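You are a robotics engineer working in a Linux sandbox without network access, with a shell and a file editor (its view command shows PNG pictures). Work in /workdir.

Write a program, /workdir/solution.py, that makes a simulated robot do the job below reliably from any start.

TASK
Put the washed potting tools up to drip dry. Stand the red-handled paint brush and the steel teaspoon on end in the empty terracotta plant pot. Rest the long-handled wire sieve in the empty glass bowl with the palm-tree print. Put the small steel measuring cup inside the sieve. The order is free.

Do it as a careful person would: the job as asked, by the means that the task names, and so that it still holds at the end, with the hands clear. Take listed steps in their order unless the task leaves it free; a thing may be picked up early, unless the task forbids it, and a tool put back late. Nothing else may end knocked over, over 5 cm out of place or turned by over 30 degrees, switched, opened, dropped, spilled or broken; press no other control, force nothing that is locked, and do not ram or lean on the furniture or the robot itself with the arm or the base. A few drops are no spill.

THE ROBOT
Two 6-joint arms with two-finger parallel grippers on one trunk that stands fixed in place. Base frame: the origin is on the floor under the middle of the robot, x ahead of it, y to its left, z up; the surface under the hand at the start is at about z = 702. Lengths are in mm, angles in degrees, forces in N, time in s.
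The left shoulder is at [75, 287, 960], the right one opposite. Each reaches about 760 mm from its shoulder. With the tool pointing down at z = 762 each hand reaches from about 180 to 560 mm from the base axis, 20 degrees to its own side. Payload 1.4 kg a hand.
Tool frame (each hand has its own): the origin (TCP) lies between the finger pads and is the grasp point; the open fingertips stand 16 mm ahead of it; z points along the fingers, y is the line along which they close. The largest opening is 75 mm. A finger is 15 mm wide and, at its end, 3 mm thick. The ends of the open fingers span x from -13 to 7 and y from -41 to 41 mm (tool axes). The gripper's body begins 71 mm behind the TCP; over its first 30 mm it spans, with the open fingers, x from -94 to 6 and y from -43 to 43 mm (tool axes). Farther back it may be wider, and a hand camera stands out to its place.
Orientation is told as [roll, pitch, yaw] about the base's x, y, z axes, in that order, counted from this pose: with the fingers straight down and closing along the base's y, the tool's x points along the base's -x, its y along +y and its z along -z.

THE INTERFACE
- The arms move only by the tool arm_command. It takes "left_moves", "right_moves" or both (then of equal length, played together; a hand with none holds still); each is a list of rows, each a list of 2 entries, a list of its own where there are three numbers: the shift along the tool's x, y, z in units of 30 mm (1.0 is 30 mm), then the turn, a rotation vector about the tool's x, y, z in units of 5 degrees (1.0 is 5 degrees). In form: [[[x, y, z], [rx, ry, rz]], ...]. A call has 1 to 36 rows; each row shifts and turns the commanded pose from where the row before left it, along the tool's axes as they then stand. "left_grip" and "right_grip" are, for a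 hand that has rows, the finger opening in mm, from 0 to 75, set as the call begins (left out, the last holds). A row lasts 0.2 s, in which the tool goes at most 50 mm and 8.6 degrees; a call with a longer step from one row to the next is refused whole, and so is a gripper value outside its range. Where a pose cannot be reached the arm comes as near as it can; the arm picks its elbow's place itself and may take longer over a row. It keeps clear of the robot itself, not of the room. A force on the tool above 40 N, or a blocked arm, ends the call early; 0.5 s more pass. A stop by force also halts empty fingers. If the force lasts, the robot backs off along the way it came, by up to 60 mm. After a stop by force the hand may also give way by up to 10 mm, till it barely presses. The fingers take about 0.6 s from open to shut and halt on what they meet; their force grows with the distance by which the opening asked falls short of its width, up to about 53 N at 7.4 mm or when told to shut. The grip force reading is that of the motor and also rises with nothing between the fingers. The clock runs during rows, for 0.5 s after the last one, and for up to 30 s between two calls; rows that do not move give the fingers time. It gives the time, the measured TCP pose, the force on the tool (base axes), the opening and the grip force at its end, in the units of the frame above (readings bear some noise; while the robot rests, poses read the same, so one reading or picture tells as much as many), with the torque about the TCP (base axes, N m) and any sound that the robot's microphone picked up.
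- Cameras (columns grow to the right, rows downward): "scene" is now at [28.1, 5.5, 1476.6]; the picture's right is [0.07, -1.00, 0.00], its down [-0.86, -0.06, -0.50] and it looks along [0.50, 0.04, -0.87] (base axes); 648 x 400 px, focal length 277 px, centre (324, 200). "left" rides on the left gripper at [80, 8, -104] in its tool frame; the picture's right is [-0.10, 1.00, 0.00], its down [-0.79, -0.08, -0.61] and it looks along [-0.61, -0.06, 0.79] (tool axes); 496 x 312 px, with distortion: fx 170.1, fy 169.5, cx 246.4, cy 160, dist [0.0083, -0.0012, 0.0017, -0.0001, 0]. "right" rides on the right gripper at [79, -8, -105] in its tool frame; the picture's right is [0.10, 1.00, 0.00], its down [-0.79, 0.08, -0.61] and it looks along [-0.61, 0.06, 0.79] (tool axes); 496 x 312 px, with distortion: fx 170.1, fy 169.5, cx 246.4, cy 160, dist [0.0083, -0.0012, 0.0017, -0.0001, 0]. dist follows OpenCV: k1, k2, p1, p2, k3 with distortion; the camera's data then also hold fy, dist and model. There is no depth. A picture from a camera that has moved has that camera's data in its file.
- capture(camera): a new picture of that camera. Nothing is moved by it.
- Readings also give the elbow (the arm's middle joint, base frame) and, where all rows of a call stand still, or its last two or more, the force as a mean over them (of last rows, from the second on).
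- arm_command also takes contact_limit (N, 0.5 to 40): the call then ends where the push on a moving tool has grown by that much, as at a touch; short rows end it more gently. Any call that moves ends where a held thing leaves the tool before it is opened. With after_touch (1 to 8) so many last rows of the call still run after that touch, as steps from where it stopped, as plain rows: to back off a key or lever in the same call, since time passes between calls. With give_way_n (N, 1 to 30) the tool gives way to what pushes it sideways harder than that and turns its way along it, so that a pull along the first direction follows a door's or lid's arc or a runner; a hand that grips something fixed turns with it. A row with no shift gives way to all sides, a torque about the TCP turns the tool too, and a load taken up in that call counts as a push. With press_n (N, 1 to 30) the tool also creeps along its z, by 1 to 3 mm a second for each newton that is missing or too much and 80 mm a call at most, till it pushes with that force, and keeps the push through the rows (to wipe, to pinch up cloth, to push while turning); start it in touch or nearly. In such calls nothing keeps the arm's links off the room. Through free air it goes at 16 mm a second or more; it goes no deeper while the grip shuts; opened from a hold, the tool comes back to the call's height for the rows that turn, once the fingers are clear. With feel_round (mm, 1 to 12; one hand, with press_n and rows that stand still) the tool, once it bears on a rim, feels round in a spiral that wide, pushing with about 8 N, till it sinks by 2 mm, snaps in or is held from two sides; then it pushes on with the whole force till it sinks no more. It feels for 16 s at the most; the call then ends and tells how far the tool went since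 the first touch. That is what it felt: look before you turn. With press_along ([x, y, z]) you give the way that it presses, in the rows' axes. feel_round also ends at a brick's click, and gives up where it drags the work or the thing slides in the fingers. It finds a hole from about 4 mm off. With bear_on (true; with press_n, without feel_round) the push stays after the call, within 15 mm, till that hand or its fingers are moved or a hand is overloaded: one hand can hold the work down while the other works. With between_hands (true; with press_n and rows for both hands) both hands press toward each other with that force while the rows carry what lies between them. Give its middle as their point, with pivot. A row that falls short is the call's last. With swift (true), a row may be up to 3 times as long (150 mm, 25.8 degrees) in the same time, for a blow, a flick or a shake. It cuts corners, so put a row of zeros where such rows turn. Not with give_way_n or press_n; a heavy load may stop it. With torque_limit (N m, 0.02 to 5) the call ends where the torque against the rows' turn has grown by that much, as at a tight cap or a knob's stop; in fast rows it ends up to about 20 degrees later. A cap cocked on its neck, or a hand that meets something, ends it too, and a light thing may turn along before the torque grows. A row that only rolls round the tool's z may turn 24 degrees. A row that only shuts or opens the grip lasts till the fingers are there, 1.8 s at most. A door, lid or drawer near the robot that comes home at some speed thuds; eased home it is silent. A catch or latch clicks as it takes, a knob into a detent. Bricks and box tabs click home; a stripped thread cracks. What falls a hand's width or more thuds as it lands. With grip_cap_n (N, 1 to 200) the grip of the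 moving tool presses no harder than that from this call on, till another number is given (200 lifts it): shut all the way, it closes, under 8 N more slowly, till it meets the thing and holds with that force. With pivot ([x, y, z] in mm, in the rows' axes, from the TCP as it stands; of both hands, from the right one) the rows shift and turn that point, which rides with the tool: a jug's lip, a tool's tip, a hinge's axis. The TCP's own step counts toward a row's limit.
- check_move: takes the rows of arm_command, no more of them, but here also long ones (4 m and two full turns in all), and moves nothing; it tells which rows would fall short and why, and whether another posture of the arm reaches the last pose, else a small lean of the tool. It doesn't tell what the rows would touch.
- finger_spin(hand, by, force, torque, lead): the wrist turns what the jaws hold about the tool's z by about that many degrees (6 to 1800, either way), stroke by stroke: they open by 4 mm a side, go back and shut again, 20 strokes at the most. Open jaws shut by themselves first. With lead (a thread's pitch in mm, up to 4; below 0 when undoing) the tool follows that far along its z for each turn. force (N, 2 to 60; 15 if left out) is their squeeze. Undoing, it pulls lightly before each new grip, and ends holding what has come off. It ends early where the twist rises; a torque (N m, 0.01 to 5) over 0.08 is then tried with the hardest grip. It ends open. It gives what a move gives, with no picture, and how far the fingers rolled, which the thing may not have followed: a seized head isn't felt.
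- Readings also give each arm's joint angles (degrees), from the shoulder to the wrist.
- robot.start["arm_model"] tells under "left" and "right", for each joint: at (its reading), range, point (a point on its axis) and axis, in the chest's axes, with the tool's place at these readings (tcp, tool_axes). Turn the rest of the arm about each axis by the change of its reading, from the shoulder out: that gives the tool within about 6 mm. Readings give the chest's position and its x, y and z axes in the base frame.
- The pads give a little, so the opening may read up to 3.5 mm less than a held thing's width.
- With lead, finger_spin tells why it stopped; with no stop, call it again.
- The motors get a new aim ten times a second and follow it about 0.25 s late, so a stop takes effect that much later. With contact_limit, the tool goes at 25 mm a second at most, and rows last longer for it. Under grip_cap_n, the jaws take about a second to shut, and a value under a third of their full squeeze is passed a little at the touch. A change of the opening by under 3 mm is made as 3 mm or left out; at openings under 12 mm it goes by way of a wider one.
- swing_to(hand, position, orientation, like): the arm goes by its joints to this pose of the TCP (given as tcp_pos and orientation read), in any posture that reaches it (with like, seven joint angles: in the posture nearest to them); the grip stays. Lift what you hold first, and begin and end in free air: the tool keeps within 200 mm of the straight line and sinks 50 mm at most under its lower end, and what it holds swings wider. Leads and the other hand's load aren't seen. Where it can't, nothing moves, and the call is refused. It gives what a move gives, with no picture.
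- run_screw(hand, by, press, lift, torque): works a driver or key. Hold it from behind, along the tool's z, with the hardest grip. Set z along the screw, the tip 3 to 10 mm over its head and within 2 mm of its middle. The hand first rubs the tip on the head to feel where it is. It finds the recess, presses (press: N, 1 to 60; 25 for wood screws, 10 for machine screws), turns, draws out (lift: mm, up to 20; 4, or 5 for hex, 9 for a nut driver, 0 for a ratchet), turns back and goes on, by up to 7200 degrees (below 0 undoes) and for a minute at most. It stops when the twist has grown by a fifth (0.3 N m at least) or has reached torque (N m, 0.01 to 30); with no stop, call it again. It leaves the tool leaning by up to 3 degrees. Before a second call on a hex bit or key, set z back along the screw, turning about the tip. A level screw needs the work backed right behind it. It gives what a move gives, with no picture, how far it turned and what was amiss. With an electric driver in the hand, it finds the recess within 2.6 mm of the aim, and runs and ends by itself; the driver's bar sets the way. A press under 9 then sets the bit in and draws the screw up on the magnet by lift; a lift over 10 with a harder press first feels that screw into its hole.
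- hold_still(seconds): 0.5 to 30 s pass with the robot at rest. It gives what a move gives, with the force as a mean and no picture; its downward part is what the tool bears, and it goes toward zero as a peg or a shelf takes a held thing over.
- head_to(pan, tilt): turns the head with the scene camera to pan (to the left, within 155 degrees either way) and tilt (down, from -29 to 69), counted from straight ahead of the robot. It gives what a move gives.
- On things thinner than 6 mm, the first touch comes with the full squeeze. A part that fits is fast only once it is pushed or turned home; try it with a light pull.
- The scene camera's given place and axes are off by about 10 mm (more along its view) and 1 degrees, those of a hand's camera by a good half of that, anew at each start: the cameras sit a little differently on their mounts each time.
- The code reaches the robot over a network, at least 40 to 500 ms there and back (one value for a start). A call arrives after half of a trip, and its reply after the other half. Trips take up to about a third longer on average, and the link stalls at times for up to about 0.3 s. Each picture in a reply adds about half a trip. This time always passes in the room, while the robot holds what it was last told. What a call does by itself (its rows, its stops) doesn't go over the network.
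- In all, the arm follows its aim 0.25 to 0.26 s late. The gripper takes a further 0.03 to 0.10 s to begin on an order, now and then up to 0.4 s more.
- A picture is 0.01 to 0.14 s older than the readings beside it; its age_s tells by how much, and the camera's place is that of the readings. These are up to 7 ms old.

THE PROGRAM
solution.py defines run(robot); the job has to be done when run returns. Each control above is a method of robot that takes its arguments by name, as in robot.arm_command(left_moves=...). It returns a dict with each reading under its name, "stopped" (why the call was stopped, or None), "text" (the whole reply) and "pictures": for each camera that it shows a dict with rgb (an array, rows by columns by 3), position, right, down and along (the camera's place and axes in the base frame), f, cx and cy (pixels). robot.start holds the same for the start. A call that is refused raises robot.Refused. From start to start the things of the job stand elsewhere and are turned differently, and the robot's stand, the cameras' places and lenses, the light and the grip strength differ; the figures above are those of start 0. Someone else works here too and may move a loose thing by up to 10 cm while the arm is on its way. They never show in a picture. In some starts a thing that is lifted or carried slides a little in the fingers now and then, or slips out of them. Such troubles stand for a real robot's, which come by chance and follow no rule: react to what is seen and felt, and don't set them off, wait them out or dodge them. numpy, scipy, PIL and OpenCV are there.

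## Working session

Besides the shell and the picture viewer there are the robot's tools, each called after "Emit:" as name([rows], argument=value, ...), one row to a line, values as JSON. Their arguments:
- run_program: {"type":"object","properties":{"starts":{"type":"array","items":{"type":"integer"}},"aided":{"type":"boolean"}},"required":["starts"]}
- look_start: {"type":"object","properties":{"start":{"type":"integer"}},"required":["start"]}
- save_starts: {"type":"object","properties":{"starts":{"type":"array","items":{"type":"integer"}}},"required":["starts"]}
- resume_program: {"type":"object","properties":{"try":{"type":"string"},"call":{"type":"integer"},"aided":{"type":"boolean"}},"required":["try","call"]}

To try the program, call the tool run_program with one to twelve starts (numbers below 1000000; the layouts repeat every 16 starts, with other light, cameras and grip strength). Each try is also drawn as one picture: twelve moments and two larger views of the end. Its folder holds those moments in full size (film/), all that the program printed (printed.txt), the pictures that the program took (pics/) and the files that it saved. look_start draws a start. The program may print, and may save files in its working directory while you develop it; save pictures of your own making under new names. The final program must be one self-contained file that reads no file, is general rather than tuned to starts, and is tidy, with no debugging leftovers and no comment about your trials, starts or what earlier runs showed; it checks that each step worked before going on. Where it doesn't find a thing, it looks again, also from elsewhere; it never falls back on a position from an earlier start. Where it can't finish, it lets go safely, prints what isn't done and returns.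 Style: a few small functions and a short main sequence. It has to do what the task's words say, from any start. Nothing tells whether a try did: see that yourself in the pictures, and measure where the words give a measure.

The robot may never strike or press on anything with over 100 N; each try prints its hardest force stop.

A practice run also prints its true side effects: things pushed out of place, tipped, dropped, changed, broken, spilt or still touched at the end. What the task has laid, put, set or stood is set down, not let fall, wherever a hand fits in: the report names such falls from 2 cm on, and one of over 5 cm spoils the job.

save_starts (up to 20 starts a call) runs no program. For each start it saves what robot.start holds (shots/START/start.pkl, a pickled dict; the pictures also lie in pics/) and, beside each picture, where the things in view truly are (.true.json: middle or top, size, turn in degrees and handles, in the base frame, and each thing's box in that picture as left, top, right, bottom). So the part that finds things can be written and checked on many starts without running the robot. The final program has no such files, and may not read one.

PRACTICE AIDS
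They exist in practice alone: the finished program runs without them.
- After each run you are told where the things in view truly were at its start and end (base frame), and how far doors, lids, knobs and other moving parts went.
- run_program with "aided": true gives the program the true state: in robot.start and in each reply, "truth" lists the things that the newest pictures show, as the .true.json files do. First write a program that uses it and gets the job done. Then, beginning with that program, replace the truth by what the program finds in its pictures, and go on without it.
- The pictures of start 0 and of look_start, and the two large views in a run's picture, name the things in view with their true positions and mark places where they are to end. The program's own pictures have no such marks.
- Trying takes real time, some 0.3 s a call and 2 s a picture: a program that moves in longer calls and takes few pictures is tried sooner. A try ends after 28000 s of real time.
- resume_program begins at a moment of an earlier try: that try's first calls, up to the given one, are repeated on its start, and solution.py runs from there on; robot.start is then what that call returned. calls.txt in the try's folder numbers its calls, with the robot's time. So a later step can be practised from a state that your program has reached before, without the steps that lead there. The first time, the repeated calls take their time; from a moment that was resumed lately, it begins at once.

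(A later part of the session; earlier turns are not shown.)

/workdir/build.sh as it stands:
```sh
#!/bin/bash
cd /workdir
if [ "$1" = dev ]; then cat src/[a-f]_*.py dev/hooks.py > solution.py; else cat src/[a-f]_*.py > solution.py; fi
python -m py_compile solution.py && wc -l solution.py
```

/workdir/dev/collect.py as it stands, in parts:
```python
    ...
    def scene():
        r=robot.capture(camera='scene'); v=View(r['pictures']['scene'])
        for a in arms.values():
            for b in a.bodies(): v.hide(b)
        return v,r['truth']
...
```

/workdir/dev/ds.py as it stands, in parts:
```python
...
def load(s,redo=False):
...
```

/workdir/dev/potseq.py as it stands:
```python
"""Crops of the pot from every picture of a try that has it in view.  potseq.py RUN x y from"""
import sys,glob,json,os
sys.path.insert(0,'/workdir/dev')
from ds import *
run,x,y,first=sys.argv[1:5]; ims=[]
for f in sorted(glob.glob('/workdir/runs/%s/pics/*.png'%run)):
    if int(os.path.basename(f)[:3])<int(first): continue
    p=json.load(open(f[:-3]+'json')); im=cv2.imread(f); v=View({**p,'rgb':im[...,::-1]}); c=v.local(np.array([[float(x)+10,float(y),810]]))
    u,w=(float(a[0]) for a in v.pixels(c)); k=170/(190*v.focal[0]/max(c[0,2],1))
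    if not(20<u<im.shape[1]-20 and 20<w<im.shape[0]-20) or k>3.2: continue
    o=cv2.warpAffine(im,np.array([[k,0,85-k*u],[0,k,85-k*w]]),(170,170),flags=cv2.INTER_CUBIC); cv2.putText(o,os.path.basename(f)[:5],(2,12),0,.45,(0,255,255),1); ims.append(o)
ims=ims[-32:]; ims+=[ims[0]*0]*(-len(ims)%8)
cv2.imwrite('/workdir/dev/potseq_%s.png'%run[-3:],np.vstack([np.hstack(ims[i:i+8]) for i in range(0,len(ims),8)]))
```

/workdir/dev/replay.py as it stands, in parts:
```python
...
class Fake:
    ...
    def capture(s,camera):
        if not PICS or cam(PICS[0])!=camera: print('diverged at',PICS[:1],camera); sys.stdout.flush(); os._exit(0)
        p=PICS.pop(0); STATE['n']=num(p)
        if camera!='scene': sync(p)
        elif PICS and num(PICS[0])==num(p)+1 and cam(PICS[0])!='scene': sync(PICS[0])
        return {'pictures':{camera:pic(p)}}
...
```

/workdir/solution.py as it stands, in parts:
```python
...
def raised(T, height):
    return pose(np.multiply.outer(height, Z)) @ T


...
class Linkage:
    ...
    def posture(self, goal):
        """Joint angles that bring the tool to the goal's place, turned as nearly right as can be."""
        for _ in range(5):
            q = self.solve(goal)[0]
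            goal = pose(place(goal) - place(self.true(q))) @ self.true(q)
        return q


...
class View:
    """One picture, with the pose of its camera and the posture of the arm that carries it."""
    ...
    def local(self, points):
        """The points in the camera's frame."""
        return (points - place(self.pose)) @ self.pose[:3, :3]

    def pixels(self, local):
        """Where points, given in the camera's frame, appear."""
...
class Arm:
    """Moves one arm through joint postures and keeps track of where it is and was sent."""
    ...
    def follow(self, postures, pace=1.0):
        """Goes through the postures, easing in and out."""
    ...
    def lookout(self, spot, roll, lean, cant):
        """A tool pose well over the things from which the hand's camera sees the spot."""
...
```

View /workdir/dev/potview.png

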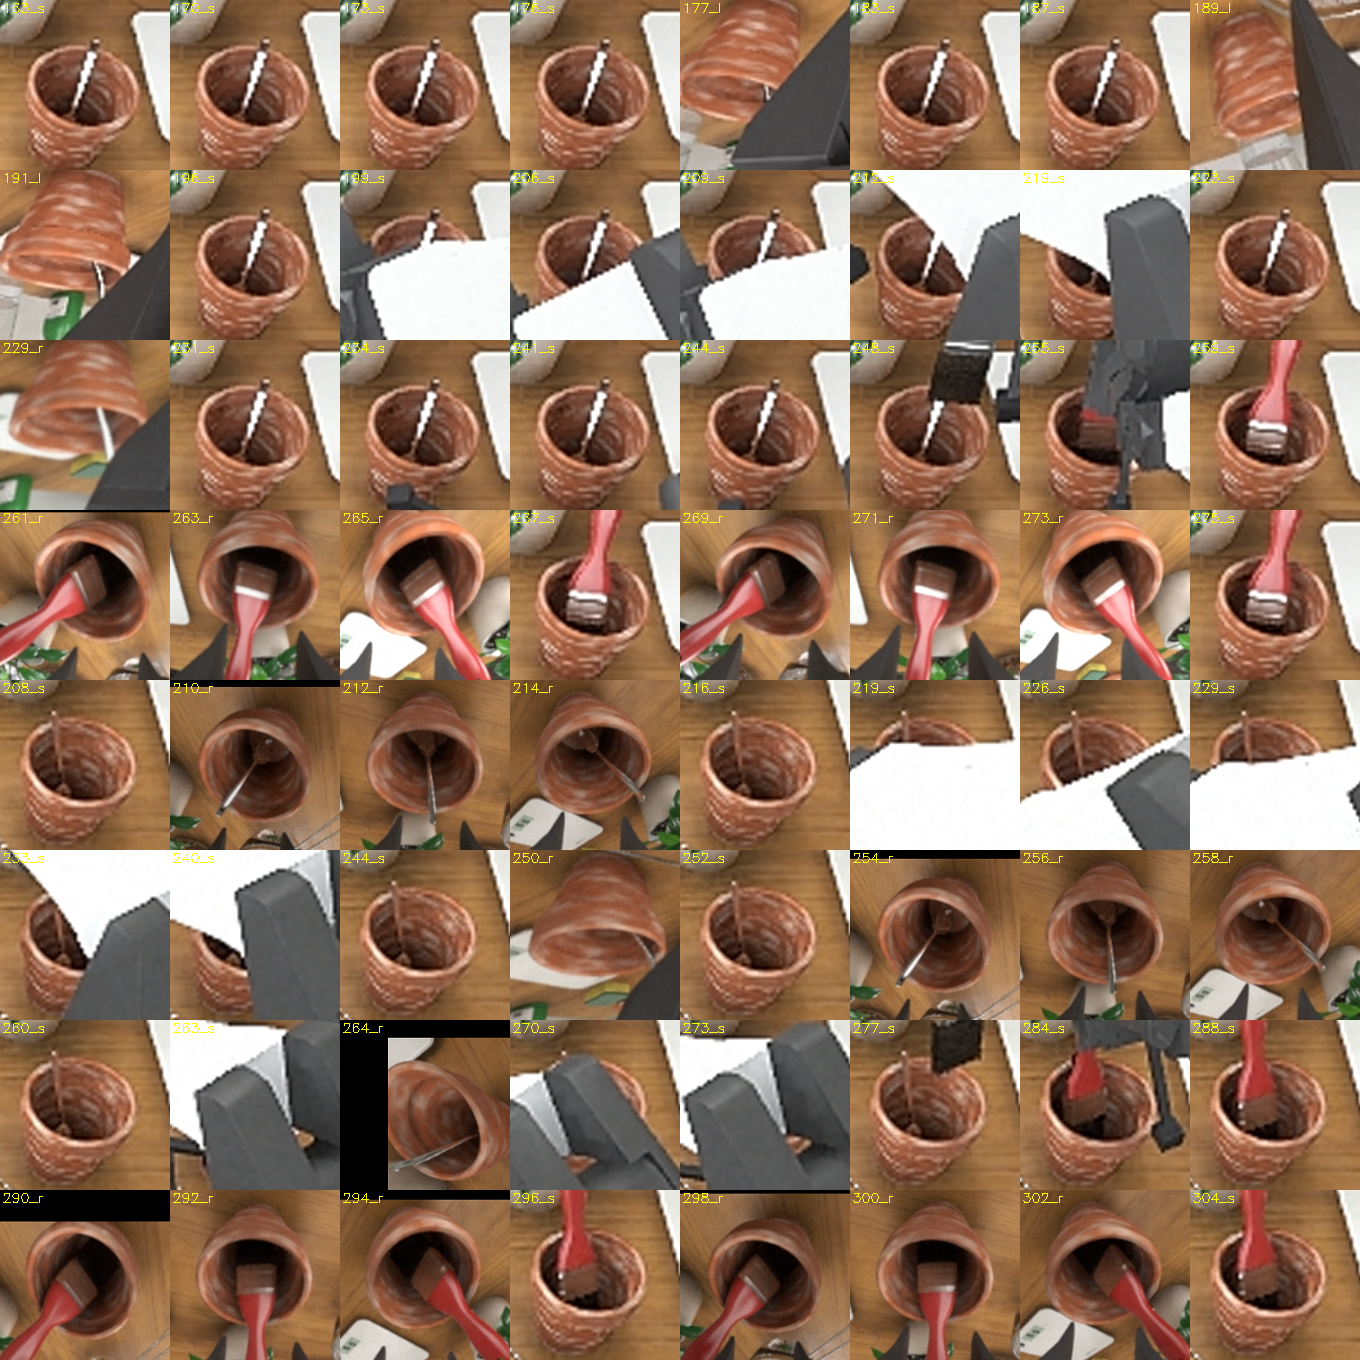

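```bash
cd /workdir && tail -2 runs/033_start125/calls.txt | cut -c1-150; tail -2 runs/033_start131/calls.txt | cut -c1-150; cat dev/resumetest.py | head -30
./build.sh >/dev/null; cat >> solution.py <<'E'

def run(robot):
    print(list(robot.start))
    arm = Arm(robot, "right")
    spot = [t["centre"] for t in robot.capture(camera="scene")["truth"] if t["name"] == "clay plant pot"][0]
    for off, roll, cant in ((0, 90, -35), (0, -90, 35), (0, 90, 30), (0, -90, -30)):
        with suppress(Stopped):
            arm.follow(arm.link.posture(raised(arm.lookout(np.add(spot, (20, 0, 50)), roll, 15, cant), 50))[None])
        for t in robot.capture(camera="right")["truth"]:
            if t["name"] in ("teaspoon", "paint brush"): print(t["name"], t["centre"], t["tilt"], t["foot_top_z"])
E
```

```text
255 591.1 s arm_command
256 591.3 s capture
280 708.9 s arm_command
281 709.2 s capture

_gr = Bench.get_ready
def _get_ready(self):
    keepv = []; sv = self.survey
    def survey(): keepv.append(sv()); return keepv[-1]
    self.survey = survey; _gr(self); self.survey = sv
    for th in self.things[2:]:
        P, q = search_vessel(th, keepv[0]); t = STATE['truth'][TRUE[th.name]]
        if t['foot_top_z'][1] > 802: th.pose, th.done, th.in_doubt = P, True, False
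        elif th.in_doubt: th.pose = pose([*t['centre'][:2], TABLE])
Bench.get_ready = _get_ready
```

Emit:
resume_program(try="033_start125", call=255, aided=true)

```text
start 125: the program ran to its end; ended at 629 s after 12 calls; force stops 0; side effects: none; picture: runs/034_start125/film.png
truly, at the start (base frame, mm): paint brush middle [406.0, -220.0, 710.0], turned 65.0 degrees; clay plant pot middle [582.0, -267.0, 759.0], turned 10.0 degrees; teaspoon middle [480.0, 38.0, 709.0], turned -102.0 degrees; sieve middle [550.0, 230.0, 748.0], turned 0.0 degrees; medium palm-print bowl middle [620.0, 0.0, 742.0], turned -90.0 degrees; measuring cup middle [380.0, 8.0, 728.0], turned -90.0 degrees
truly, at the end (base frame, mm): paint brush middle [616.0, -272.0, 808.0], turned 171.0 degrees; clay plant pot middle [582.0, -267.0, 759.0], turned 10.0 degrees; teaspoon middle [612.0, -273.0, 775.0], turned 162.0 degrees; sieve middle [568.0, 35.0, 776.0], turned 144.0 degrees; medium palm-print bowl middle [620.0, 0.0, 742.0], turned -90.0 degrees; measuring cup middle [578.0, -22.0, 777.0], turned -147.0 degrees; wooden spoon middle [470.0, -500.0, 710.0], turned -90.0 degrees; kitchen scale tare button middle [599.0, -530.0, 721.0], slid to -0.0 (shut 0.0, open 2.0); kitchen scale middle [685.0, -475.0, 711.0], turned -90.0 degrees; flour scoop middle [370.0, -500.0, 723.0], turned -90.0 degrees; potted climbing plant middle [840.0, -220.0, 815.0], turned -90.0 degrees; right table drawer middle [505.0, -438.0, 597.0], slid to 0.0 (shut 0.0, open 300.0); measuring jug middle [650.0, -700.0, 774.0], turned -70.0 degrees
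truly, parts that move: left table drawer slides from 0 (shut) to 300 (open) mm: 0 at the start, 0 to 0 on the way, 0 at the end; right table drawer slides from 0 (shut) to 300 (open) mm: 0 at the start, 0 to 0 on the way, 0 at the end; kitchen scale tare button slides from 0 (shut) to 2 (open) mm: -0 at the start, -0 to -0 on the way, -0 at the end
['stopped', 'text', 'time_s', 'left_tcp_pos', 'left_orientation', 'left_wrist_force', 'left_ft_torque', 'left_gripper_width', 'left_grasp_force', 'left_joint angles', 'left_elbow', 'right_tcp_pos', 'right_orientation', 'right_wrist_force', 'right_ft_torque', 'right_gripper_width', 'right_grasp_force', 'right_joint angles', 'right_elbow', "right joints allow a turn about the tool's z of", 'chest position', 'chest axes', 'head pan, tilt', 'truth', 'pictures', 'arm_model']
paint brush [616.0, -272.0, 808.0] 61 [707.0, 908.0]
teaspoon [612.0, -273.0, 775.0] 69 [707.0, 842.0]
paint brush [616.0, -272.0, 808.0] 61 [707.0, 908.0]
teaspoon [612.0, -273.0, 775.0] 69 [707.0, 842.0]
paint brush [616.0, -272.0, 808.0] 61 [707.0, 908.0]
teaspoon [612.0, -273.0, 775.0] 69 [707.0, 842.0]
paint brush [616.0, -272.0, 808.0] 61 [707.0, 908.0]
teaspoon [612.0, -273.0, 775.0] 69 [707.0, 842.0]
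```

Emit:
resume_program(try="033_start131", call=280, aided=true)

```text
start 131: the program ran to its end; ended at 749 s after 12 calls; force stops 0; side effects: none; picture: runs/035_start131/film.png
truly, at the start (base frame, mm): paint brush middle [368.0, -189.0, 710.0], turned -121.0 degrees; clay plant pot middle [559.0, -240.0, 759.0], turned -162.0 degrees; teaspoon middle [470.0, 20.0, 709.0], turned -90.0 degrees; sieve middle [468.0, 224.0, 748.0], turned -1.0 degrees; medium palm-print bowl middle [620.0, 0.0, 742.0], turned -90.0 degrees; measuring cup middle [341.0, 34.0, 728.0], turned -85.0 degrees
truly, at the end (base frame, mm): paint brush middle [592.0, -230.0, 808.0], turned -163.0 degrees; clay plant pot middle [559.0, -240.0, 759.0], turned -162.0 degrees; teaspoon middle [588.0, -230.0, 775.0], turned -160.0 degrees; sieve middle [573.0, -41.0, 774.0], turned -138.0 degrees; medium palm-print bowl middle [620.0, 0.0, 742.0], turned -90.0 degrees; measuring cup middle [582.0, -14.0, 772.0], turned -163.0 degrees; wooden spoon middle [470.0, -500.0, 710.0], turned -90.0 degrees; kitchen scale middle [685.0, -475.0, 711.0], turned -90.0 degrees; flour scoop middle [370.0, -500.0, 723.0], turned -90.0 degrees; potted climbing plant middle [840.0, -220.0, 815.0], turned -90.0 degrees; right table drawer middle [505.0, -438.0, 597.0], slid to 0.0 (shut 0.0, open 300.0); measuring jug middle [650.0, -700.0, 774.0], turned -70.0 degrees
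truly, parts that move: left table drawer slides from 0 (shut) to 300 (open) mm: 0 at the start, 0 to 0 on the way, 0 at the end; right table drawer slides from 0 (shut) to 300 (open) mm: 0 at the start, 0 to 0 on the way, 0 at the end; kitchen scale tare button slides from 0 (shut) to 2 (open) mm: -0 at the start, -0 to -0 on the way, -0 at the end
['stopped', 'text', 'time_s', 'left_tcp_pos', 'left_orientation', 'left_wrist_force', 'left_ft_torque', 'left_gripper_width', 'left_grasp_force', 'left_joint angles', 'left_elbow', 'right_tcp_pos', 'right_orientation', 'right_wrist_force', 'right_ft_torque', 'right_gripper_width', 'right_grasp_force', 'right_joint angles', 'right_elbow', "right joints allow a turn about the tool's z of", 'chest position', 'chest axes', 'head pan, tilt', 'truth', 'pictures', 'arm_model']
paint brush [592.0, -230.0, 808.0] 61 [708.0, 908.0]
teaspoon [588.0, -230.0, 775.0] 70 [706.0, 843.0]
paint brush [592.0, -230.0, 808.0] 61 [708.0, 908.0]
teaspoon [588.0, -230.0, 775.0] 70 [706.0, 843.0]
paint brush [592.0, -230.0, 808.0] 61 [708.0, 908.0]
teaspoon [588.0, -230.0, 775.0] 70 [706.0, 843.0]
paint brush [592.0, -230.0, 808.0] 61 [708.0, 908.0]
teaspoon [588.0, -230.0, 775.0] 70 [706.0, 843.0]
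```

```bash
cd /workdir && ./build.sh && cmp solution.py runs/033_start120/solution.py && echo same-as-run && python - <<'E'
import cv2,glob,json,numpy as np,sys
sys.path.insert(0,'dev')
from ds import *
ims=[]
B={120:(670,0),121:(570,0),122:(620,0),123:(520,0),124:(520,0),125:(620,0),126:(570,50),127:(500,-30),128:(520,-50),129:(570,-50),130:(520,50),131:(620,0)}
for s,(x,y) in B.items():
    f=sorted(glob.glob('runs/033_start%d/pics/*scene.png'%s))[-1]; p=json.load(open(f[:-3]+'json')); im=cv2.imread(f); v=View({**p,'rgb':im[...,::-1]})
    u,w=(float(a[0]) for a in v.pixels(v.local(np.array([[x-20.,y-60,760]])))); k=1.9
    o=cv2.warpAffine(im,np.array([[k,0,225-k*u],[0,k,150-k*w]]),(450,300),flags=cv2.INTER_CUBIC); cv2.putText(o,str(s),(4,20),0,.7,(0,255,255),2); ims.append(o)
cv2.imwrite('dev/m033.png',np.vstack([np.hstack(ims[i:i+3]) for i in range(0,12,3)]))
E
grep -nE "open\(|pickle|truth|print\(|start[0-9]|TODO|debug" solution.py
```

```text
1254 solution.py
same-as-run
1252:            print(f"A step failed: {reason}")
1254:        print(f"Not done: the {thing.name} is not seen in the {thing.vessel.name}.")
```

View /workdir/dev/m033.png

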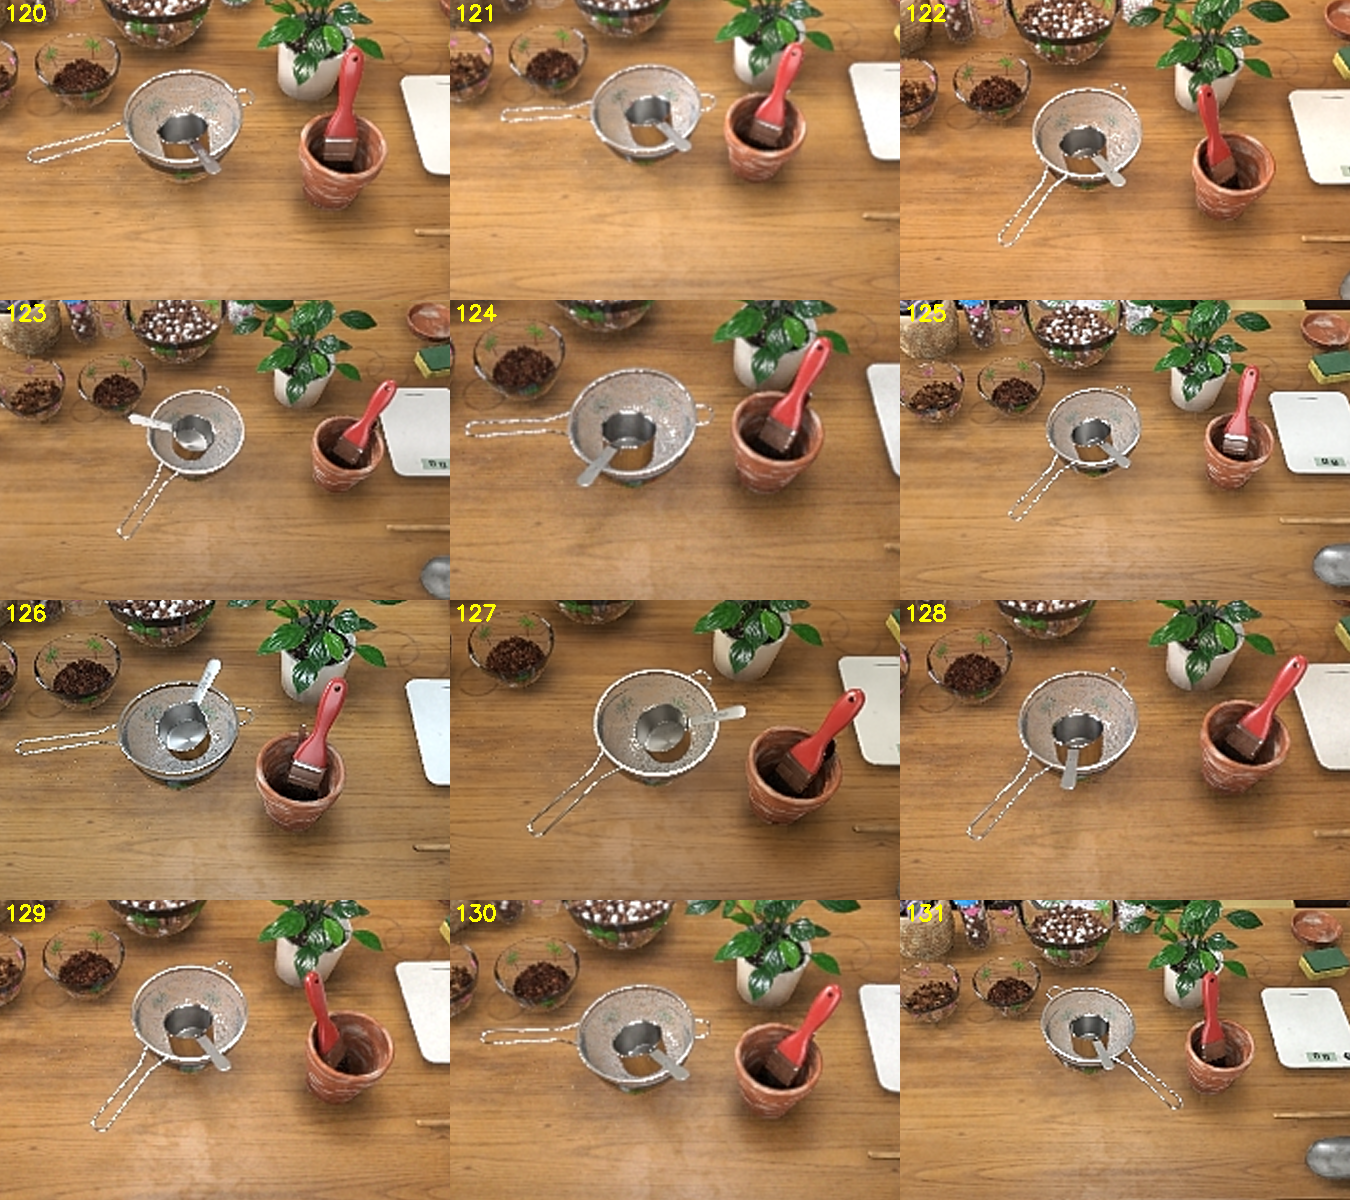

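Emit:
run_program(starts=[132,133,134,135,136,137,138,139,140,141,142,143])

```text
start 132: the program ran to its end; ended at 766 s after 317 calls; force stops 0; side effects: none; picture: runs/036_start132/film.png
truly, at the start (base frame, mm): paint brush middle [340.0, -209.0, 710.0], turned -63.0 degrees; clay plant pot middle [527.0, -208.0, 759.0], turned -143.0 degrees; teaspoon middle [430.0, 33.0, 709.0], turned 81.0 degrees; sieve middle [500.0, 230.0, 748.0], turned 0.0 degrees; medium palm-print bowl middle [570.0, 0.0, 742.0], turned -90.0 degrees; measuring cup middle [304.0, 27.0, 728.0], turned -70.0 degrees; left table drawer middle [455.0, 157.0, 597.0], slid to 0.0 (shut 0.0, open 300.0)
truly, at the end (base frame, mm): paint brush middle [553.0, -178.0, 807.0], turned -131.0 degrees; clay plant pot middle [529.0, -208.0, 759.0], turned -143.0 degrees; sieve middle [568.0, 62.0, 774.0], turned 91.0 degrees; medium palm-print bowl middle [570.0, 0.0, 742.0], turned -90.0 degrees; measuring cup middle [525.0, -22.0, 780.0], turned -155.0 degrees; flour scoop middle [320.0, -500.0, 723.0], turned -90.0 degrees; wooden spoon middle [420.0, -500.0, 710.0], turned -90.0 degrees; small nursery pot middle [330.0, -730.0, 744.0], turned -90.0 degrees; kitchen scale tare button middle [549.0, -530.0, 721.0], slid to -0.0 (shut 0.0, open 2.0)
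truly, parts that move: left table drawer slides from 0 (shut) to 300 (open) mm: 0 at the start, 0 to 0 on the way, 0 at the end; kitchen scale tare button slides from 0 (shut) to 2 (open) mm: -0 at the start, -0 to -0 on the way, -0 at the end; right table drawer slides from 0 (shut) to 300 (open) mm: 0 at the start, 0 to 0 on the way, 0 at the end
A step failed: things are not where they were
A step failed: things are not where they were
A step failed: stopped in row 9 (left hand): the held thing left the tool; the commanded pose is now the measured one
A step failed: the fingers did not take the teaspoon properly
A step failed: the fingers did not take the teaspoon properly

start 133: the program ran to its end; ended at 537 s after 220 calls; force stops 0; side effects: none; picture: runs/036_start133/film.png
truly, at the start (base frame, mm): paint brush middle [433.0, -215.0, 710.0], turned -103.0 degrees; clay plant pot middle [646.0, -289.0, 759.0], turned -172.0 degrees; teaspoon middle [519.0, -17.0, 709.0], turned 103.0 degrees; sieve middle [504.0, 245.0, 748.0], turned -5.0 degrees; medium palm-print bowl middle [670.0, 0.0, 742.0], turned -90.0 degrees; measuring cup middle [389.0, 17.0, 728.0], turned -85.0 degrees; flour scoop middle [420.0, -500.0, 723.0], turned -90.0 degrees; wooden spoon middle [520.0, -500.0, 710.0], turned -90.0 degrees; small nursery pot middle [430.0, -730.0, 744.0], turned -90.0 degrees
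truly, at the end (base frame, mm): paint brush middle [674.0, -266.0, 808.0], turned -143.0 degrees; clay plant pot middle [646.0, -289.0, 759.0], turned -172.0 degrees; teaspoon middle [675.0, -275.0, 775.0], turned -151.0 degrees; sieve middle [610.0, -19.0, 775.0], turned -162.0 degrees; medium palm-print bowl middle [670.0, 0.0, 742.0], turned -90.0 degrees; measuring cup middle [628.0, -32.0, 773.0], turned -135.0 degrees; flour scoop middle [420.0, -500.0, 723.0], turned -90.0 degrees; wooden spoon middle [520.0, -500.0, 710.0], turned -90.0 degrees; small nursery pot middle [430.0, -730.0, 744.0], turned -90.0 degrees
truly, parts that move: left table drawer slides from 0 (shut) to 300 (open) mm: 0 at the start, 0 to 0 on the way, 0 at the end; right table drawer slides from 0 (shut) to 300 (open) mm: 0 at the start, 0 to 0 on the way, 0 at the end; kitchen scale tare button slides from 0 (shut) to 2 (open) mm: -0 at the start, -0 to -0 on the way, -0 at the end

start 134: the program ran to its end; ended at 622 s after 245 calls; force stops 0; side effects: none; picture: runs/036_start134/film.png
truly, at the start (base frame, mm): paint brush middle [370.0, -180.0, 710.0], turned -90.0 degrees; clay plant pot middle [528.0, -222.0, 759.0], turned -41.0 degrees; teaspoon middle [420.0, 20.0, 709.0], turned -90.0 degrees; sieve middle [500.0, 230.0, 748.0], turned 0.0 degrees; medium palm-print bowl middle [570.0, 0.0, 742.0], turned -90.0 degrees; measuring cup middle [310.0, 39.0, 728.0], turned -67.0 degrees; left table drawer middle [455.0, 157.0, 597.0], slid to 0.0 (shut 0.0, open 300.0)
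truly, at the end (base frame, mm): paint brush middle [554.0, -195.0, 809.0], turned -139.0 degrees; clay plant pot middle [528.0, -222.0, 759.0], turned -41.0 degrees; sieve middle [570.0, 62.0, 774.0], turned 89.0 degrees; medium palm-print bowl middle [570.0, 0.0, 742.0], turned -90.0 degrees; measuring cup middle [609.0, -36.0, 780.0], turned -38.0 degrees; flour scoop middle [320.0, -500.0, 723.0], turned -90.0 degrees; wooden spoon middle [420.0, -500.0, 710.0], turned -90.0 degrees; small nursery pot middle [330.0, -730.0, 744.0], turned -90.0 degrees; kitchen scale tare button middle [549.0, -530.0, 721.0], slid to -0.0 (shut 0.0, open 2.0)
truly, parts that move: left table drawer slides from 0 (shut) to 300 (open) mm: 0 at the start, 0 to 0 on the way, 0 at the end; kitchen scale tare button slides from 0 (shut) to 2 (open) mm: -0 at the start, -0 to -0 on the way, -0 at the end; right table drawer slides from 0 (shut) to 300 (open) mm: 0 at the start, 0 to 0 on the way, 0 at the end

start 135: the program ran to its end; ended at 425 s after 175 calls; force stops 0; side effects: none; picture: runs/036_start135/film.png
truly, at the start (base frame, mm): paint brush middle [356.0, -296.0, 710.0], turned -102.0 degrees; clay plant pot middle [509.0, -294.0, 759.0], turned -70.0 degrees; teaspoon middle [468.0, 4.0, 709.0], turned 103.0 degrees; sieve middle [459.0, 188.0, 748.0], turned -176.0 degrees; medium palm-print bowl middle [620.0, -50.0, 742.0], turned -90.0 degrees; measuring cup middle [380.0, -42.0, 728.0], turned -90.0 degrees
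truly, at the end (base frame, mm): paint brush middle [524.0, -328.0, 807.0], turned 115.0 degrees; clay plant pot middle [509.0, -294.0, 759.0], turned -70.0 degrees; teaspoon middle [532.0, -320.0, 776.0], turned 128.0 degrees; sieve middle [567.0, -16.0, 777.0], turned 147.0 degrees; medium palm-print bowl middle [620.0, -50.0, 742.0], turned -90.0 degrees; measuring cup middle [570.0, -68.0, 775.0], turned -157.0 degrees; flour scoop middle [370.0, -550.0, 723.0], turned -90.0 degrees; wooden spoon middle [470.0, -550.0, 710.0], turned -90.0 degrees; small nursery pot middle [380.0, -780.0, 744.0], turned -90.0 degrees
truly, parts that move: left table drawer slides from 0 (shut) to 300 (open) mm: 0 at the start, 0 to 0 on the way, 0 at the end; right table drawer slides from 0 (shut) to 300 (open) mm: 0 at the start, 0 to 0 on the way, 0 at the end; kitchen scale tare button slides from 0 (shut) to 2 (open) mm: -0 at the start, -0 to -0 on the way, -0 at the end

start 136: the program ran to its end; ended at 581 s after 254 calls; force stops 0; side effects: none; picture: runs/036_start136/film.png
truly, at the start (base frame, mm): paint brush middle [457.0, -206.0, 710.0], turned 79.0 degrees; clay plant pot middle [603.0, -231.0, 759.0], turned -129.0 degrees; teaspoon middle [520.0, 43.0, 709.0], turned 81.0 degrees; sieve middle [505.0, 259.0, 748.0], turned -13.0 degrees; medium palm-print bowl middle [670.0, 0.0, 742.0], turned -90.0 degrees; measuring cup middle [430.0, 8.0, 728.0], turned -90.0 degrees; flour scoop middle [420.0, -500.0, 723.0], turned -90.0 degrees; wooden spoon middle [520.0, -500.0, 710.0], turned -90.0 degrees; small nursery pot middle [430.0, -730.0, 744.0], turned -90.0 degrees
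truly, at the end (base frame, mm): paint brush middle [635.0, -247.0, 809.0], turned 158.0 degrees; clay plant pot middle [603.0, -231.0, 759.0], turned -129.0 degrees; teaspoon middle [634.0, -242.0, 775.0], turned 161.0 degrees; sieve middle [616.0, 34.0, 777.0], turned 147.0 degrees; medium palm-print bowl middle [670.0, 0.0, 742.0], turned -90.0 degrees; measuring cup middle [626.0, -24.0, 775.0], turned -149.0 degrees; flour scoop middle [420.0, -500.0, 723.0], turned -90.0 degrees; small nursery pot middle [430.0, -730.0, 744.0], turned -90.0 degrees; wooden spoon middle [520.0, -500.0, 710.0], turned -90.0 degrees
truly, parts that move: left table drawer slides from 0 (shut) to 300 (open) mm: 0 at the start, 0 to 0 on the way, 0 at the end; right table drawer slides from 0 (shut) to 300 (open) mm: 0 at the start, 0 to 0 on the way, 0 at the end; kitchen scale tare button slides from 0 (shut) to 2 (open) mm: -0 at the start, -0 to -0 on the way, -0 at the end

start 137: the program ran to its end; ended at 494 s after 214 calls; force stops 0; side effects: none; picture: runs/036_start137/film.png
truly, at the start (base frame, mm): paint brush middle [369.0, -221.0, 710.0], turned -101.0 degrees; clay plant pot middle [526.0, -188.0, 759.0], turned -20.0 degrees; teaspoon middle [409.0, 19.0, 709.0], turned 82.0 degrees; sieve middle [500.0, 230.0, 748.0], turned 0.0 degrees; medium palm-print bowl middle [570.0, 0.0, 742.0], turned -90.0 degrees; measuring cup middle [330.0, 8.0, 728.0], turned -90.0 degrees; left table drawer middle [455.0, 157.0, 597.0], slid to 0.0 (shut 0.0, open 300.0)
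truly, at the end (base frame, mm): paint brush middle [523.0, -146.0, 811.0], turned -85.0 degrees; clay plant pot middle [526.0, -188.0, 759.0], turned -20.0 degrees; teaspoon middle [551.0, -217.0, 777.0], turned 115.0 degrees; sieve middle [573.0, 62.0, 775.0], turned 88.0 degrees; medium palm-print bowl middle [570.0, 0.0, 742.0], turned -90.0 degrees; measuring cup middle [523.0, -30.0, 779.0], turned -150.0 degrees; flour scoop middle [320.0, -500.0, 723.0], turned -90.0 degrees; wooden spoon middle [420.0, -500.0, 710.0], turned -90.0 degrees; small nursery pot middle [330.0, -730.0, 744.0], turned -90.0 degrees
truly, parts that move: left table drawer slides from 0 (shut) to 300 (open) mm: 0 at the start, 0 to 0 on the way, 0 at the end; kitchen scale tare button slides from 0 (shut) to 2 (open) mm: -0 at the start, -0 to -0 on the way, -0 at the end; right table drawer slides from 0 (shut) to 300 (open) mm: 0 at the start, 0 to 0 on the way, 0 at the end

start 138: the program ran to its end; ended at 579 s after 256 calls; force stops 0; side effects: none; picture: runs/036_start138/film.png
truly, at the start (base frame, mm): paint brush middle [343.0, -230.0, 710.0], turned -93.0 degrees; clay plant pot middle [548.0, -229.0, 759.0], turned 123.0 degrees; teaspoon middle [486.0, 1.0, 709.0], turned -82.0 degrees; sieve middle [550.0, 230.0, 748.0], turned 0.0 degrees; medium palm-print bowl middle [620.0, 0.0, 742.0], turned -90.0 degrees; measuring cup middle [380.0, 8.0, 728.0], turned -90.0 degrees
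truly, at the end (base frame, mm): paint brush middle [583.0, -232.0, 809.0], turned 179.0 degrees; clay plant pot middle [548.0, -229.0, 759.0], turned 123.0 degrees; teaspoon middle [580.0, -233.0, 775.0], turned 168.0 degrees; sieve middle [568.0, 36.0, 776.0], turned 143.0 degrees; medium palm-print bowl middle [620.0, 0.0, 742.0], turned -90.0 degrees; measuring cup middle [564.0, -24.0, 778.0], turned -153.0 degrees; flour scoop middle [370.0, -500.0, 723.0], turned -90.0 degrees; wooden spoon middle [470.0, -500.0, 710.0], turned -90.0 degrees; small nursery pot middle [380.0, -730.0, 744.0], turned -90.0 degrees
truly, parts that move: left table drawer slides from 0 (shut) to 300 (open) mm: 0 at the start, 0 to 0 on the way, 0 at the end; right table drawer slides from 0 (shut) to 300 (open) mm: 0 at the start, 0 to 0 on the way, 0 at the end; kitchen scale tare button slides from 0 (shut) to 2 (open) mm: -0 at the start, -0 to -0 on the way, -0 at the end

start 139: the program ran to its end; ended at 511 s after 205 calls; force stops 0; side effects: none; picture: runs/036_start139/film.png
truly, at the start (base frame, mm): paint brush middle [333.0, -210.0, 710.0], turned 99.0 degrees; clay plant pot middle [484.0, -273.0, 759.0], turned 5.0 degrees; teaspoon middle [371.0, 65.0, 709.0], turned 78.0 degrees; sieve middle [367.0, 334.0, 748.0], turned -91.0 degrees; medium palm-print bowl middle [520.0, 0.0, 742.0], turned -90.0 degrees; measuring cup middle [280.0, 8.0, 728.0], turned -90.0 degrees
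truly, at the end (base frame, mm): paint brush middle [518.0, -287.0, 808.0], turned 157.0 degrees; clay plant pot middle [483.0, -274.0, 759.0], turned 4.0 degrees; teaspoon middle [501.0, -306.0, 777.0], turned 117.0 degrees; sieve middle [466.0, 33.0, 777.0], turned 147.0 degrees; medium palm-print bowl middle [520.0, 0.0, 742.0], turned -90.0 degrees; measuring cup middle [514.0, 50.0, 774.0], turned 84.0 degrees; flour scoop middle [270.0, -500.0, 723.0], turned -90.0 degrees; wooden spoon middle [370.0, -500.0, 710.0], turned -90.0 degrees; small nursery pot middle [280.0, -730.0, 744.0], turned -90.0 degrees; kitchen scale tare button middle [499.0, -530.0, 721.0], slid to -0.0 (shut 0.0, open 2.0); plain glass tumbler middle [565.0, 475.0, 745.0], turned -20.0 degrees
truly, parts that move: kitchen scale tare button slides from 0 (shut) to 2 (open) mm: -0 at the start, -0 to -0 on the way, -0 at the end; left table drawer slides from 0 (shut) to 300 (open) mm: 0 at the start, 0 to 0 on the way, 0 at the end; right table drawer slides from 0 (shut) to 300 (open) mm: 0 at the start, 0 to 0 on the way, 0 at the end

start 140: the program ran to its end; ended at 468 s after 186 calls; force stops 0; side effects: none; picture: runs/036_start140/film.png
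truly, at the start (base frame, mm): paint brush middle [302.0, -203.0, 710.0], turned -118.0 degrees; clay plant pot middle [498.0, -198.0, 759.0], turned 92.0 degrees; teaspoon middle [376.0, -6.0, 709.0], turned 67.0 degrees; sieve middle [450.0, 230.0, 748.0], turned 0.0 degrees; medium palm-print bowl middle [520.0, 0.0, 742.0], turned -90.0 degrees; measuring cup middle [265.0, 20.0, 728.0], turned 101.0 degrees; left table drawer middle [405.0, 157.0, 597.0], slid to 0.0 (shut 0.0, open 300.0)
truly, at the end (base frame, mm): paint brush middle [528.0, -218.0, 807.0], turned 144.0 degrees; clay plant pot middle [498.0, -198.0, 759.0], turned 92.0 degrees; teaspoon middle [521.0, -221.0, 775.0], turned 133.0 degrees; sieve middle [523.0, 62.0, 775.0], turned 87.0 degrees; medium palm-print bowl middle [520.0, 0.0, 742.0], turned -90.0 degrees; measuring cup middle [475.0, 28.0, 774.0], turned 146.0 degrees; flour scoop middle [270.0, -500.0, 723.0], turned -90.0 degrees; wooden spoon middle [370.0, -500.0, 710.0], turned -90.0 degrees; small nursery pot middle [280.0, -730.0, 744.0], turned -90.0 degrees; kitchen scale tare button middle [499.0, -530.0, 721.0], slid to -0.0 (shut 0.0, open 2.0); plain glass tumbler middle [565.0, 475.0, 745.0], turned -20.0 degrees
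truly, parts that move: left table drawer slides from 0 (shut) to 300 (open) mm: 0 at the start, 0 to 0 on the way, 0 at the end; kitchen scale tare button slides from 0 (shut) to 2 (open) mm: -0 at the start, -0 to -0 on the way, -0 at the end; right table drawer slides from 0 (shut) to 300 (open) mm: 0 at the start, 0 to 0 on the way, 0 at the end

start 141: the program ran to its end; ended at 541 s after 251 calls; force stops 0; side effects: none; picture: runs/036_start141/film.png
truly, at the start (base frame, mm): paint brush middle [406.0, -220.0, 710.0], turned 65.0 degrees; clay plant pot middle [582.0, -267.0, 759.0], turned 10.0 degrees; teaspoon middle [480.0, 38.0, 709.0], turned -102.0 degrees; sieve middle [550.0, 230.0, 748.0], turned 0.0 degrees; medium palm-print bowl middle [620.0, 0.0, 742.0], turned -90.0 degrees; measuring cup middle [380.0, 8.0, 728.0], turned -90.0 degrees
truly, at the end (base frame, mm): paint brush middle [651.0, -312.0, 809.0], turned -154.0 degrees; clay plant pot middle [621.0, -328.0, 759.0], turned 10.0 degrees; sieve middle [566.0, 32.0, 776.0], turned 150.0 degrees; medium palm-print bowl middle [620.0, 0.0, 742.0], turned -90.0 degrees; measuring cup middle [578.0, -25.0, 774.0], turned -149.0 degrees; flour scoop middle [370.0, -500.0, 723.0], turned -90.0 degrees; wooden spoon middle [470.0, -500.0, 710.0], turned -90.0 degrees; small nursery pot middle [380.0, -730.0, 744.0], turned -90.0 degrees
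truly, parts that move: left table drawer slides from 0 (shut) to 300 (open) mm: 0 at the start, 0 to 0 on the way, 0 at the end; right table drawer slides from 0 (shut) to 300 (open) mm: 0 at the start, 0 to 0 on the way, 0 at the end; kitchen scale tare button slides from 0 (shut) to 2 (open) mm: -0 at the start, -0 to -0 on the way, -0 at the end

start 142: the program ran to its end; ended at 910 s after 346 calls; force stops 0; side effects: none; picture: runs/036_start142/film.png
truly, at the start (base frame, mm): paint brush middle [351.0, -162.0, 710.0], turned 102.0 degrees; clay plant pot middle [487.0, -125.0, 759.0], turned -91.0 degrees; teaspoon middle [420.0, 70.0, 709.0], turned -90.0 degrees; sieve middle [392.0, 349.0, 748.0], turned 79.0 degrees; medium palm-print bowl middle [570.0, 50.0, 742.0], turned -90.0 degrees; measuring cup middle [323.0, 59.0, 728.0], turned -68.0 degrees; left table drawer middle [455.0, 207.0, 597.0], slid to 0.0 (shut 0.0, open 300.0)
truly, at the end (base frame, mm): paint brush middle [516.0, -145.0, 808.0], turned 148.0 degrees; clay plant pot middle [487.0, -125.0, 759.0], turned -91.0 degrees; sieve middle [566.0, 115.0, 776.0], turned 91.0 degrees; medium palm-print bowl middle [569.0, 52.0, 742.0], turned -94.0 degrees; measuring cup middle [608.0, 32.0, 775.0], turned -28.0 degrees; flour scoop middle [320.0, -450.0, 723.0], turned -90.0 degrees; small nursery pot middle [330.0, -680.0, 744.0], turned -90.0 degrees; wooden spoon middle [420.0, -450.0, 710.0], turned -90.0 degrees; kitchen scale tare button middle [549.0, -480.0, 721.0], slid to -0.0 (shut 0.0, open 2.0)
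truly, parts that move: left table drawer slides from 0 (shut) to 300 (open) mm: 0 at the start, 0 to 0 on the way, 0 at the end; kitchen scale tare button slides from 0 (shut) to 2 (open) mm: -0 at the start, -0 to -0 on the way, -0 at the end; right table drawer slides from 0 (shut) to 300 (open) mm: 0 at the start, 0 to 0 on the way, 0 at the end
A step failed: stopped in row 5 (left hand): the held thing left the tool; the commanded pose is now the measured one
A step failed: stopped in row 6 (left hand): the held thing left the tool; the commanded pose is now the measured one

start 143: the program ran to its end; ended at 414 s after 178 calls; force stops 0; side effects: none; picture: runs/036_start143/film.png
truly, at the start (base frame, mm): paint brush middle [256.0, -255.0, 710.0], turned 106.0 degrees; clay plant pot middle [417.0, -243.0, 759.0], turned 95.0 degrees; teaspoon middle [370.0, 20.0, 709.0], turned -90.0 degrees; sieve middle [339.0, 299.0, 748.0], turned 123.0 degrees; medium palm-print bowl middle [520.0, 0.0, 742.0], turned -90.0 degrees; measuring cup middle [280.0, 8.0, 728.0], turned -90.0 degrees; left table drawer middle [405.0, 157.0, 597.0], slid to 0.0 (shut 0.0, open 300.0)
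truly, at the end (base frame, mm): paint brush middle [449.0, -254.0, 813.0], turned 153.0 degrees; clay plant pot middle [416.0, -244.0, 759.0], turned 93.0 degrees; teaspoon middle [433.0, -263.0, 775.0], turned -51.0 degrees; sieve middle [468.0, 36.0, 777.0], turned 144.0 degrees; medium palm-print bowl middle [520.0, 0.0, 742.0], turned -90.0 degrees; measuring cup middle [480.0, -31.0, 776.0], turned -142.0 degrees; flour scoop middle [270.0, -500.0, 723.0], turned -90.0 degrees; wooden spoon middle [370.0, -500.0, 710.0], turned -90.0 degrees; small nursery pot middle [280.0, -730.0, 744.0], turned -90.0 degrees; kitchen scale tare button middle [499.0, -530.0, 721.0], slid to -0.0 (shut 0.0, open 2.0); right table drawer middle [405.0, -438.0, 597.0], slid to 0.0 (shut 0.0, open 300.0); plain glass tumbler middle [565.0, 475.0, 745.0], turned -20.0 degrees
truly, parts that move: left table drawer slides from 0 (shut) to 300 (open) mm: 0 at the start, 0 to 0 on the way, 0 at the end; kitchen scale tare button slides from 0 (shut) to 2 (open) mm: -0 at the start, -0 to -0 on the way, -0 at the end; right table drawer slides from 0 (shut) to 300 (open) mm: 0 at the start, 0 to 0 on the way, 0 at the end
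```

```bash
cd /workdir && sed -i 's/ims=ims\[-32:\]/ims=ims[-int(os.environ.get("N",32)):]/' dev/potseq.py && export N=16 && python dev/potseq.py 036_start132 528 -208 60; python dev/potseq.py 036_start134 528 -222 60; python dev/potseq.py 036_start141 621 -328 60; python dev/potseq.py 036_start142 487 -125 60; python - <<'E'
import cv2,glob,json,numpy as np,sys
cv2.imwrite('/workdir/dev/potview.png',np.vstack([cv2.imread('/workdir/dev/potseq_%d.png'%s) for s in (132,134,141,142)]))
sys.path.insert(0,'dev')
from ds import *
ims=[]
B={132:(570,0),133:(670,0),134:(570,0),135:(620,-50),136:(670,0),137:(570,0),138:(620,0),139:(520,0),140:(520,0),141:(620,-30),142:(570,50),143:(520,0)}
for s,(x,y) in B.items():
    f=sorted(glob.glob('runs/036_start%d/pics/*scene.png'%s))[-1]; p=json.load(open(f[:-3]+'json')); im=cv2.imread(f); v=View({**p,'rgb':im[...,::-1]})
    u,w=(float(a[0]) for a in v.pixels(v.local(np.array([[x-20.,y-60,760]])))); k=1.8
    o=cv2.warpAffine(im,np.array([[k,0,225-k*u],[0,k,150-k*w]]),(450,300),flags=cv2.INTER_CUBIC); cv2.putText(o,str(s),(4,20),0,.7,(0,255,255),2); ims.append(o)
cv2.imwrite('dev/m036.png',np.vstack([np.hstack(ims[i:i+3]) for i in range(0,12,3)]))
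E
```

```text
(no output)
```

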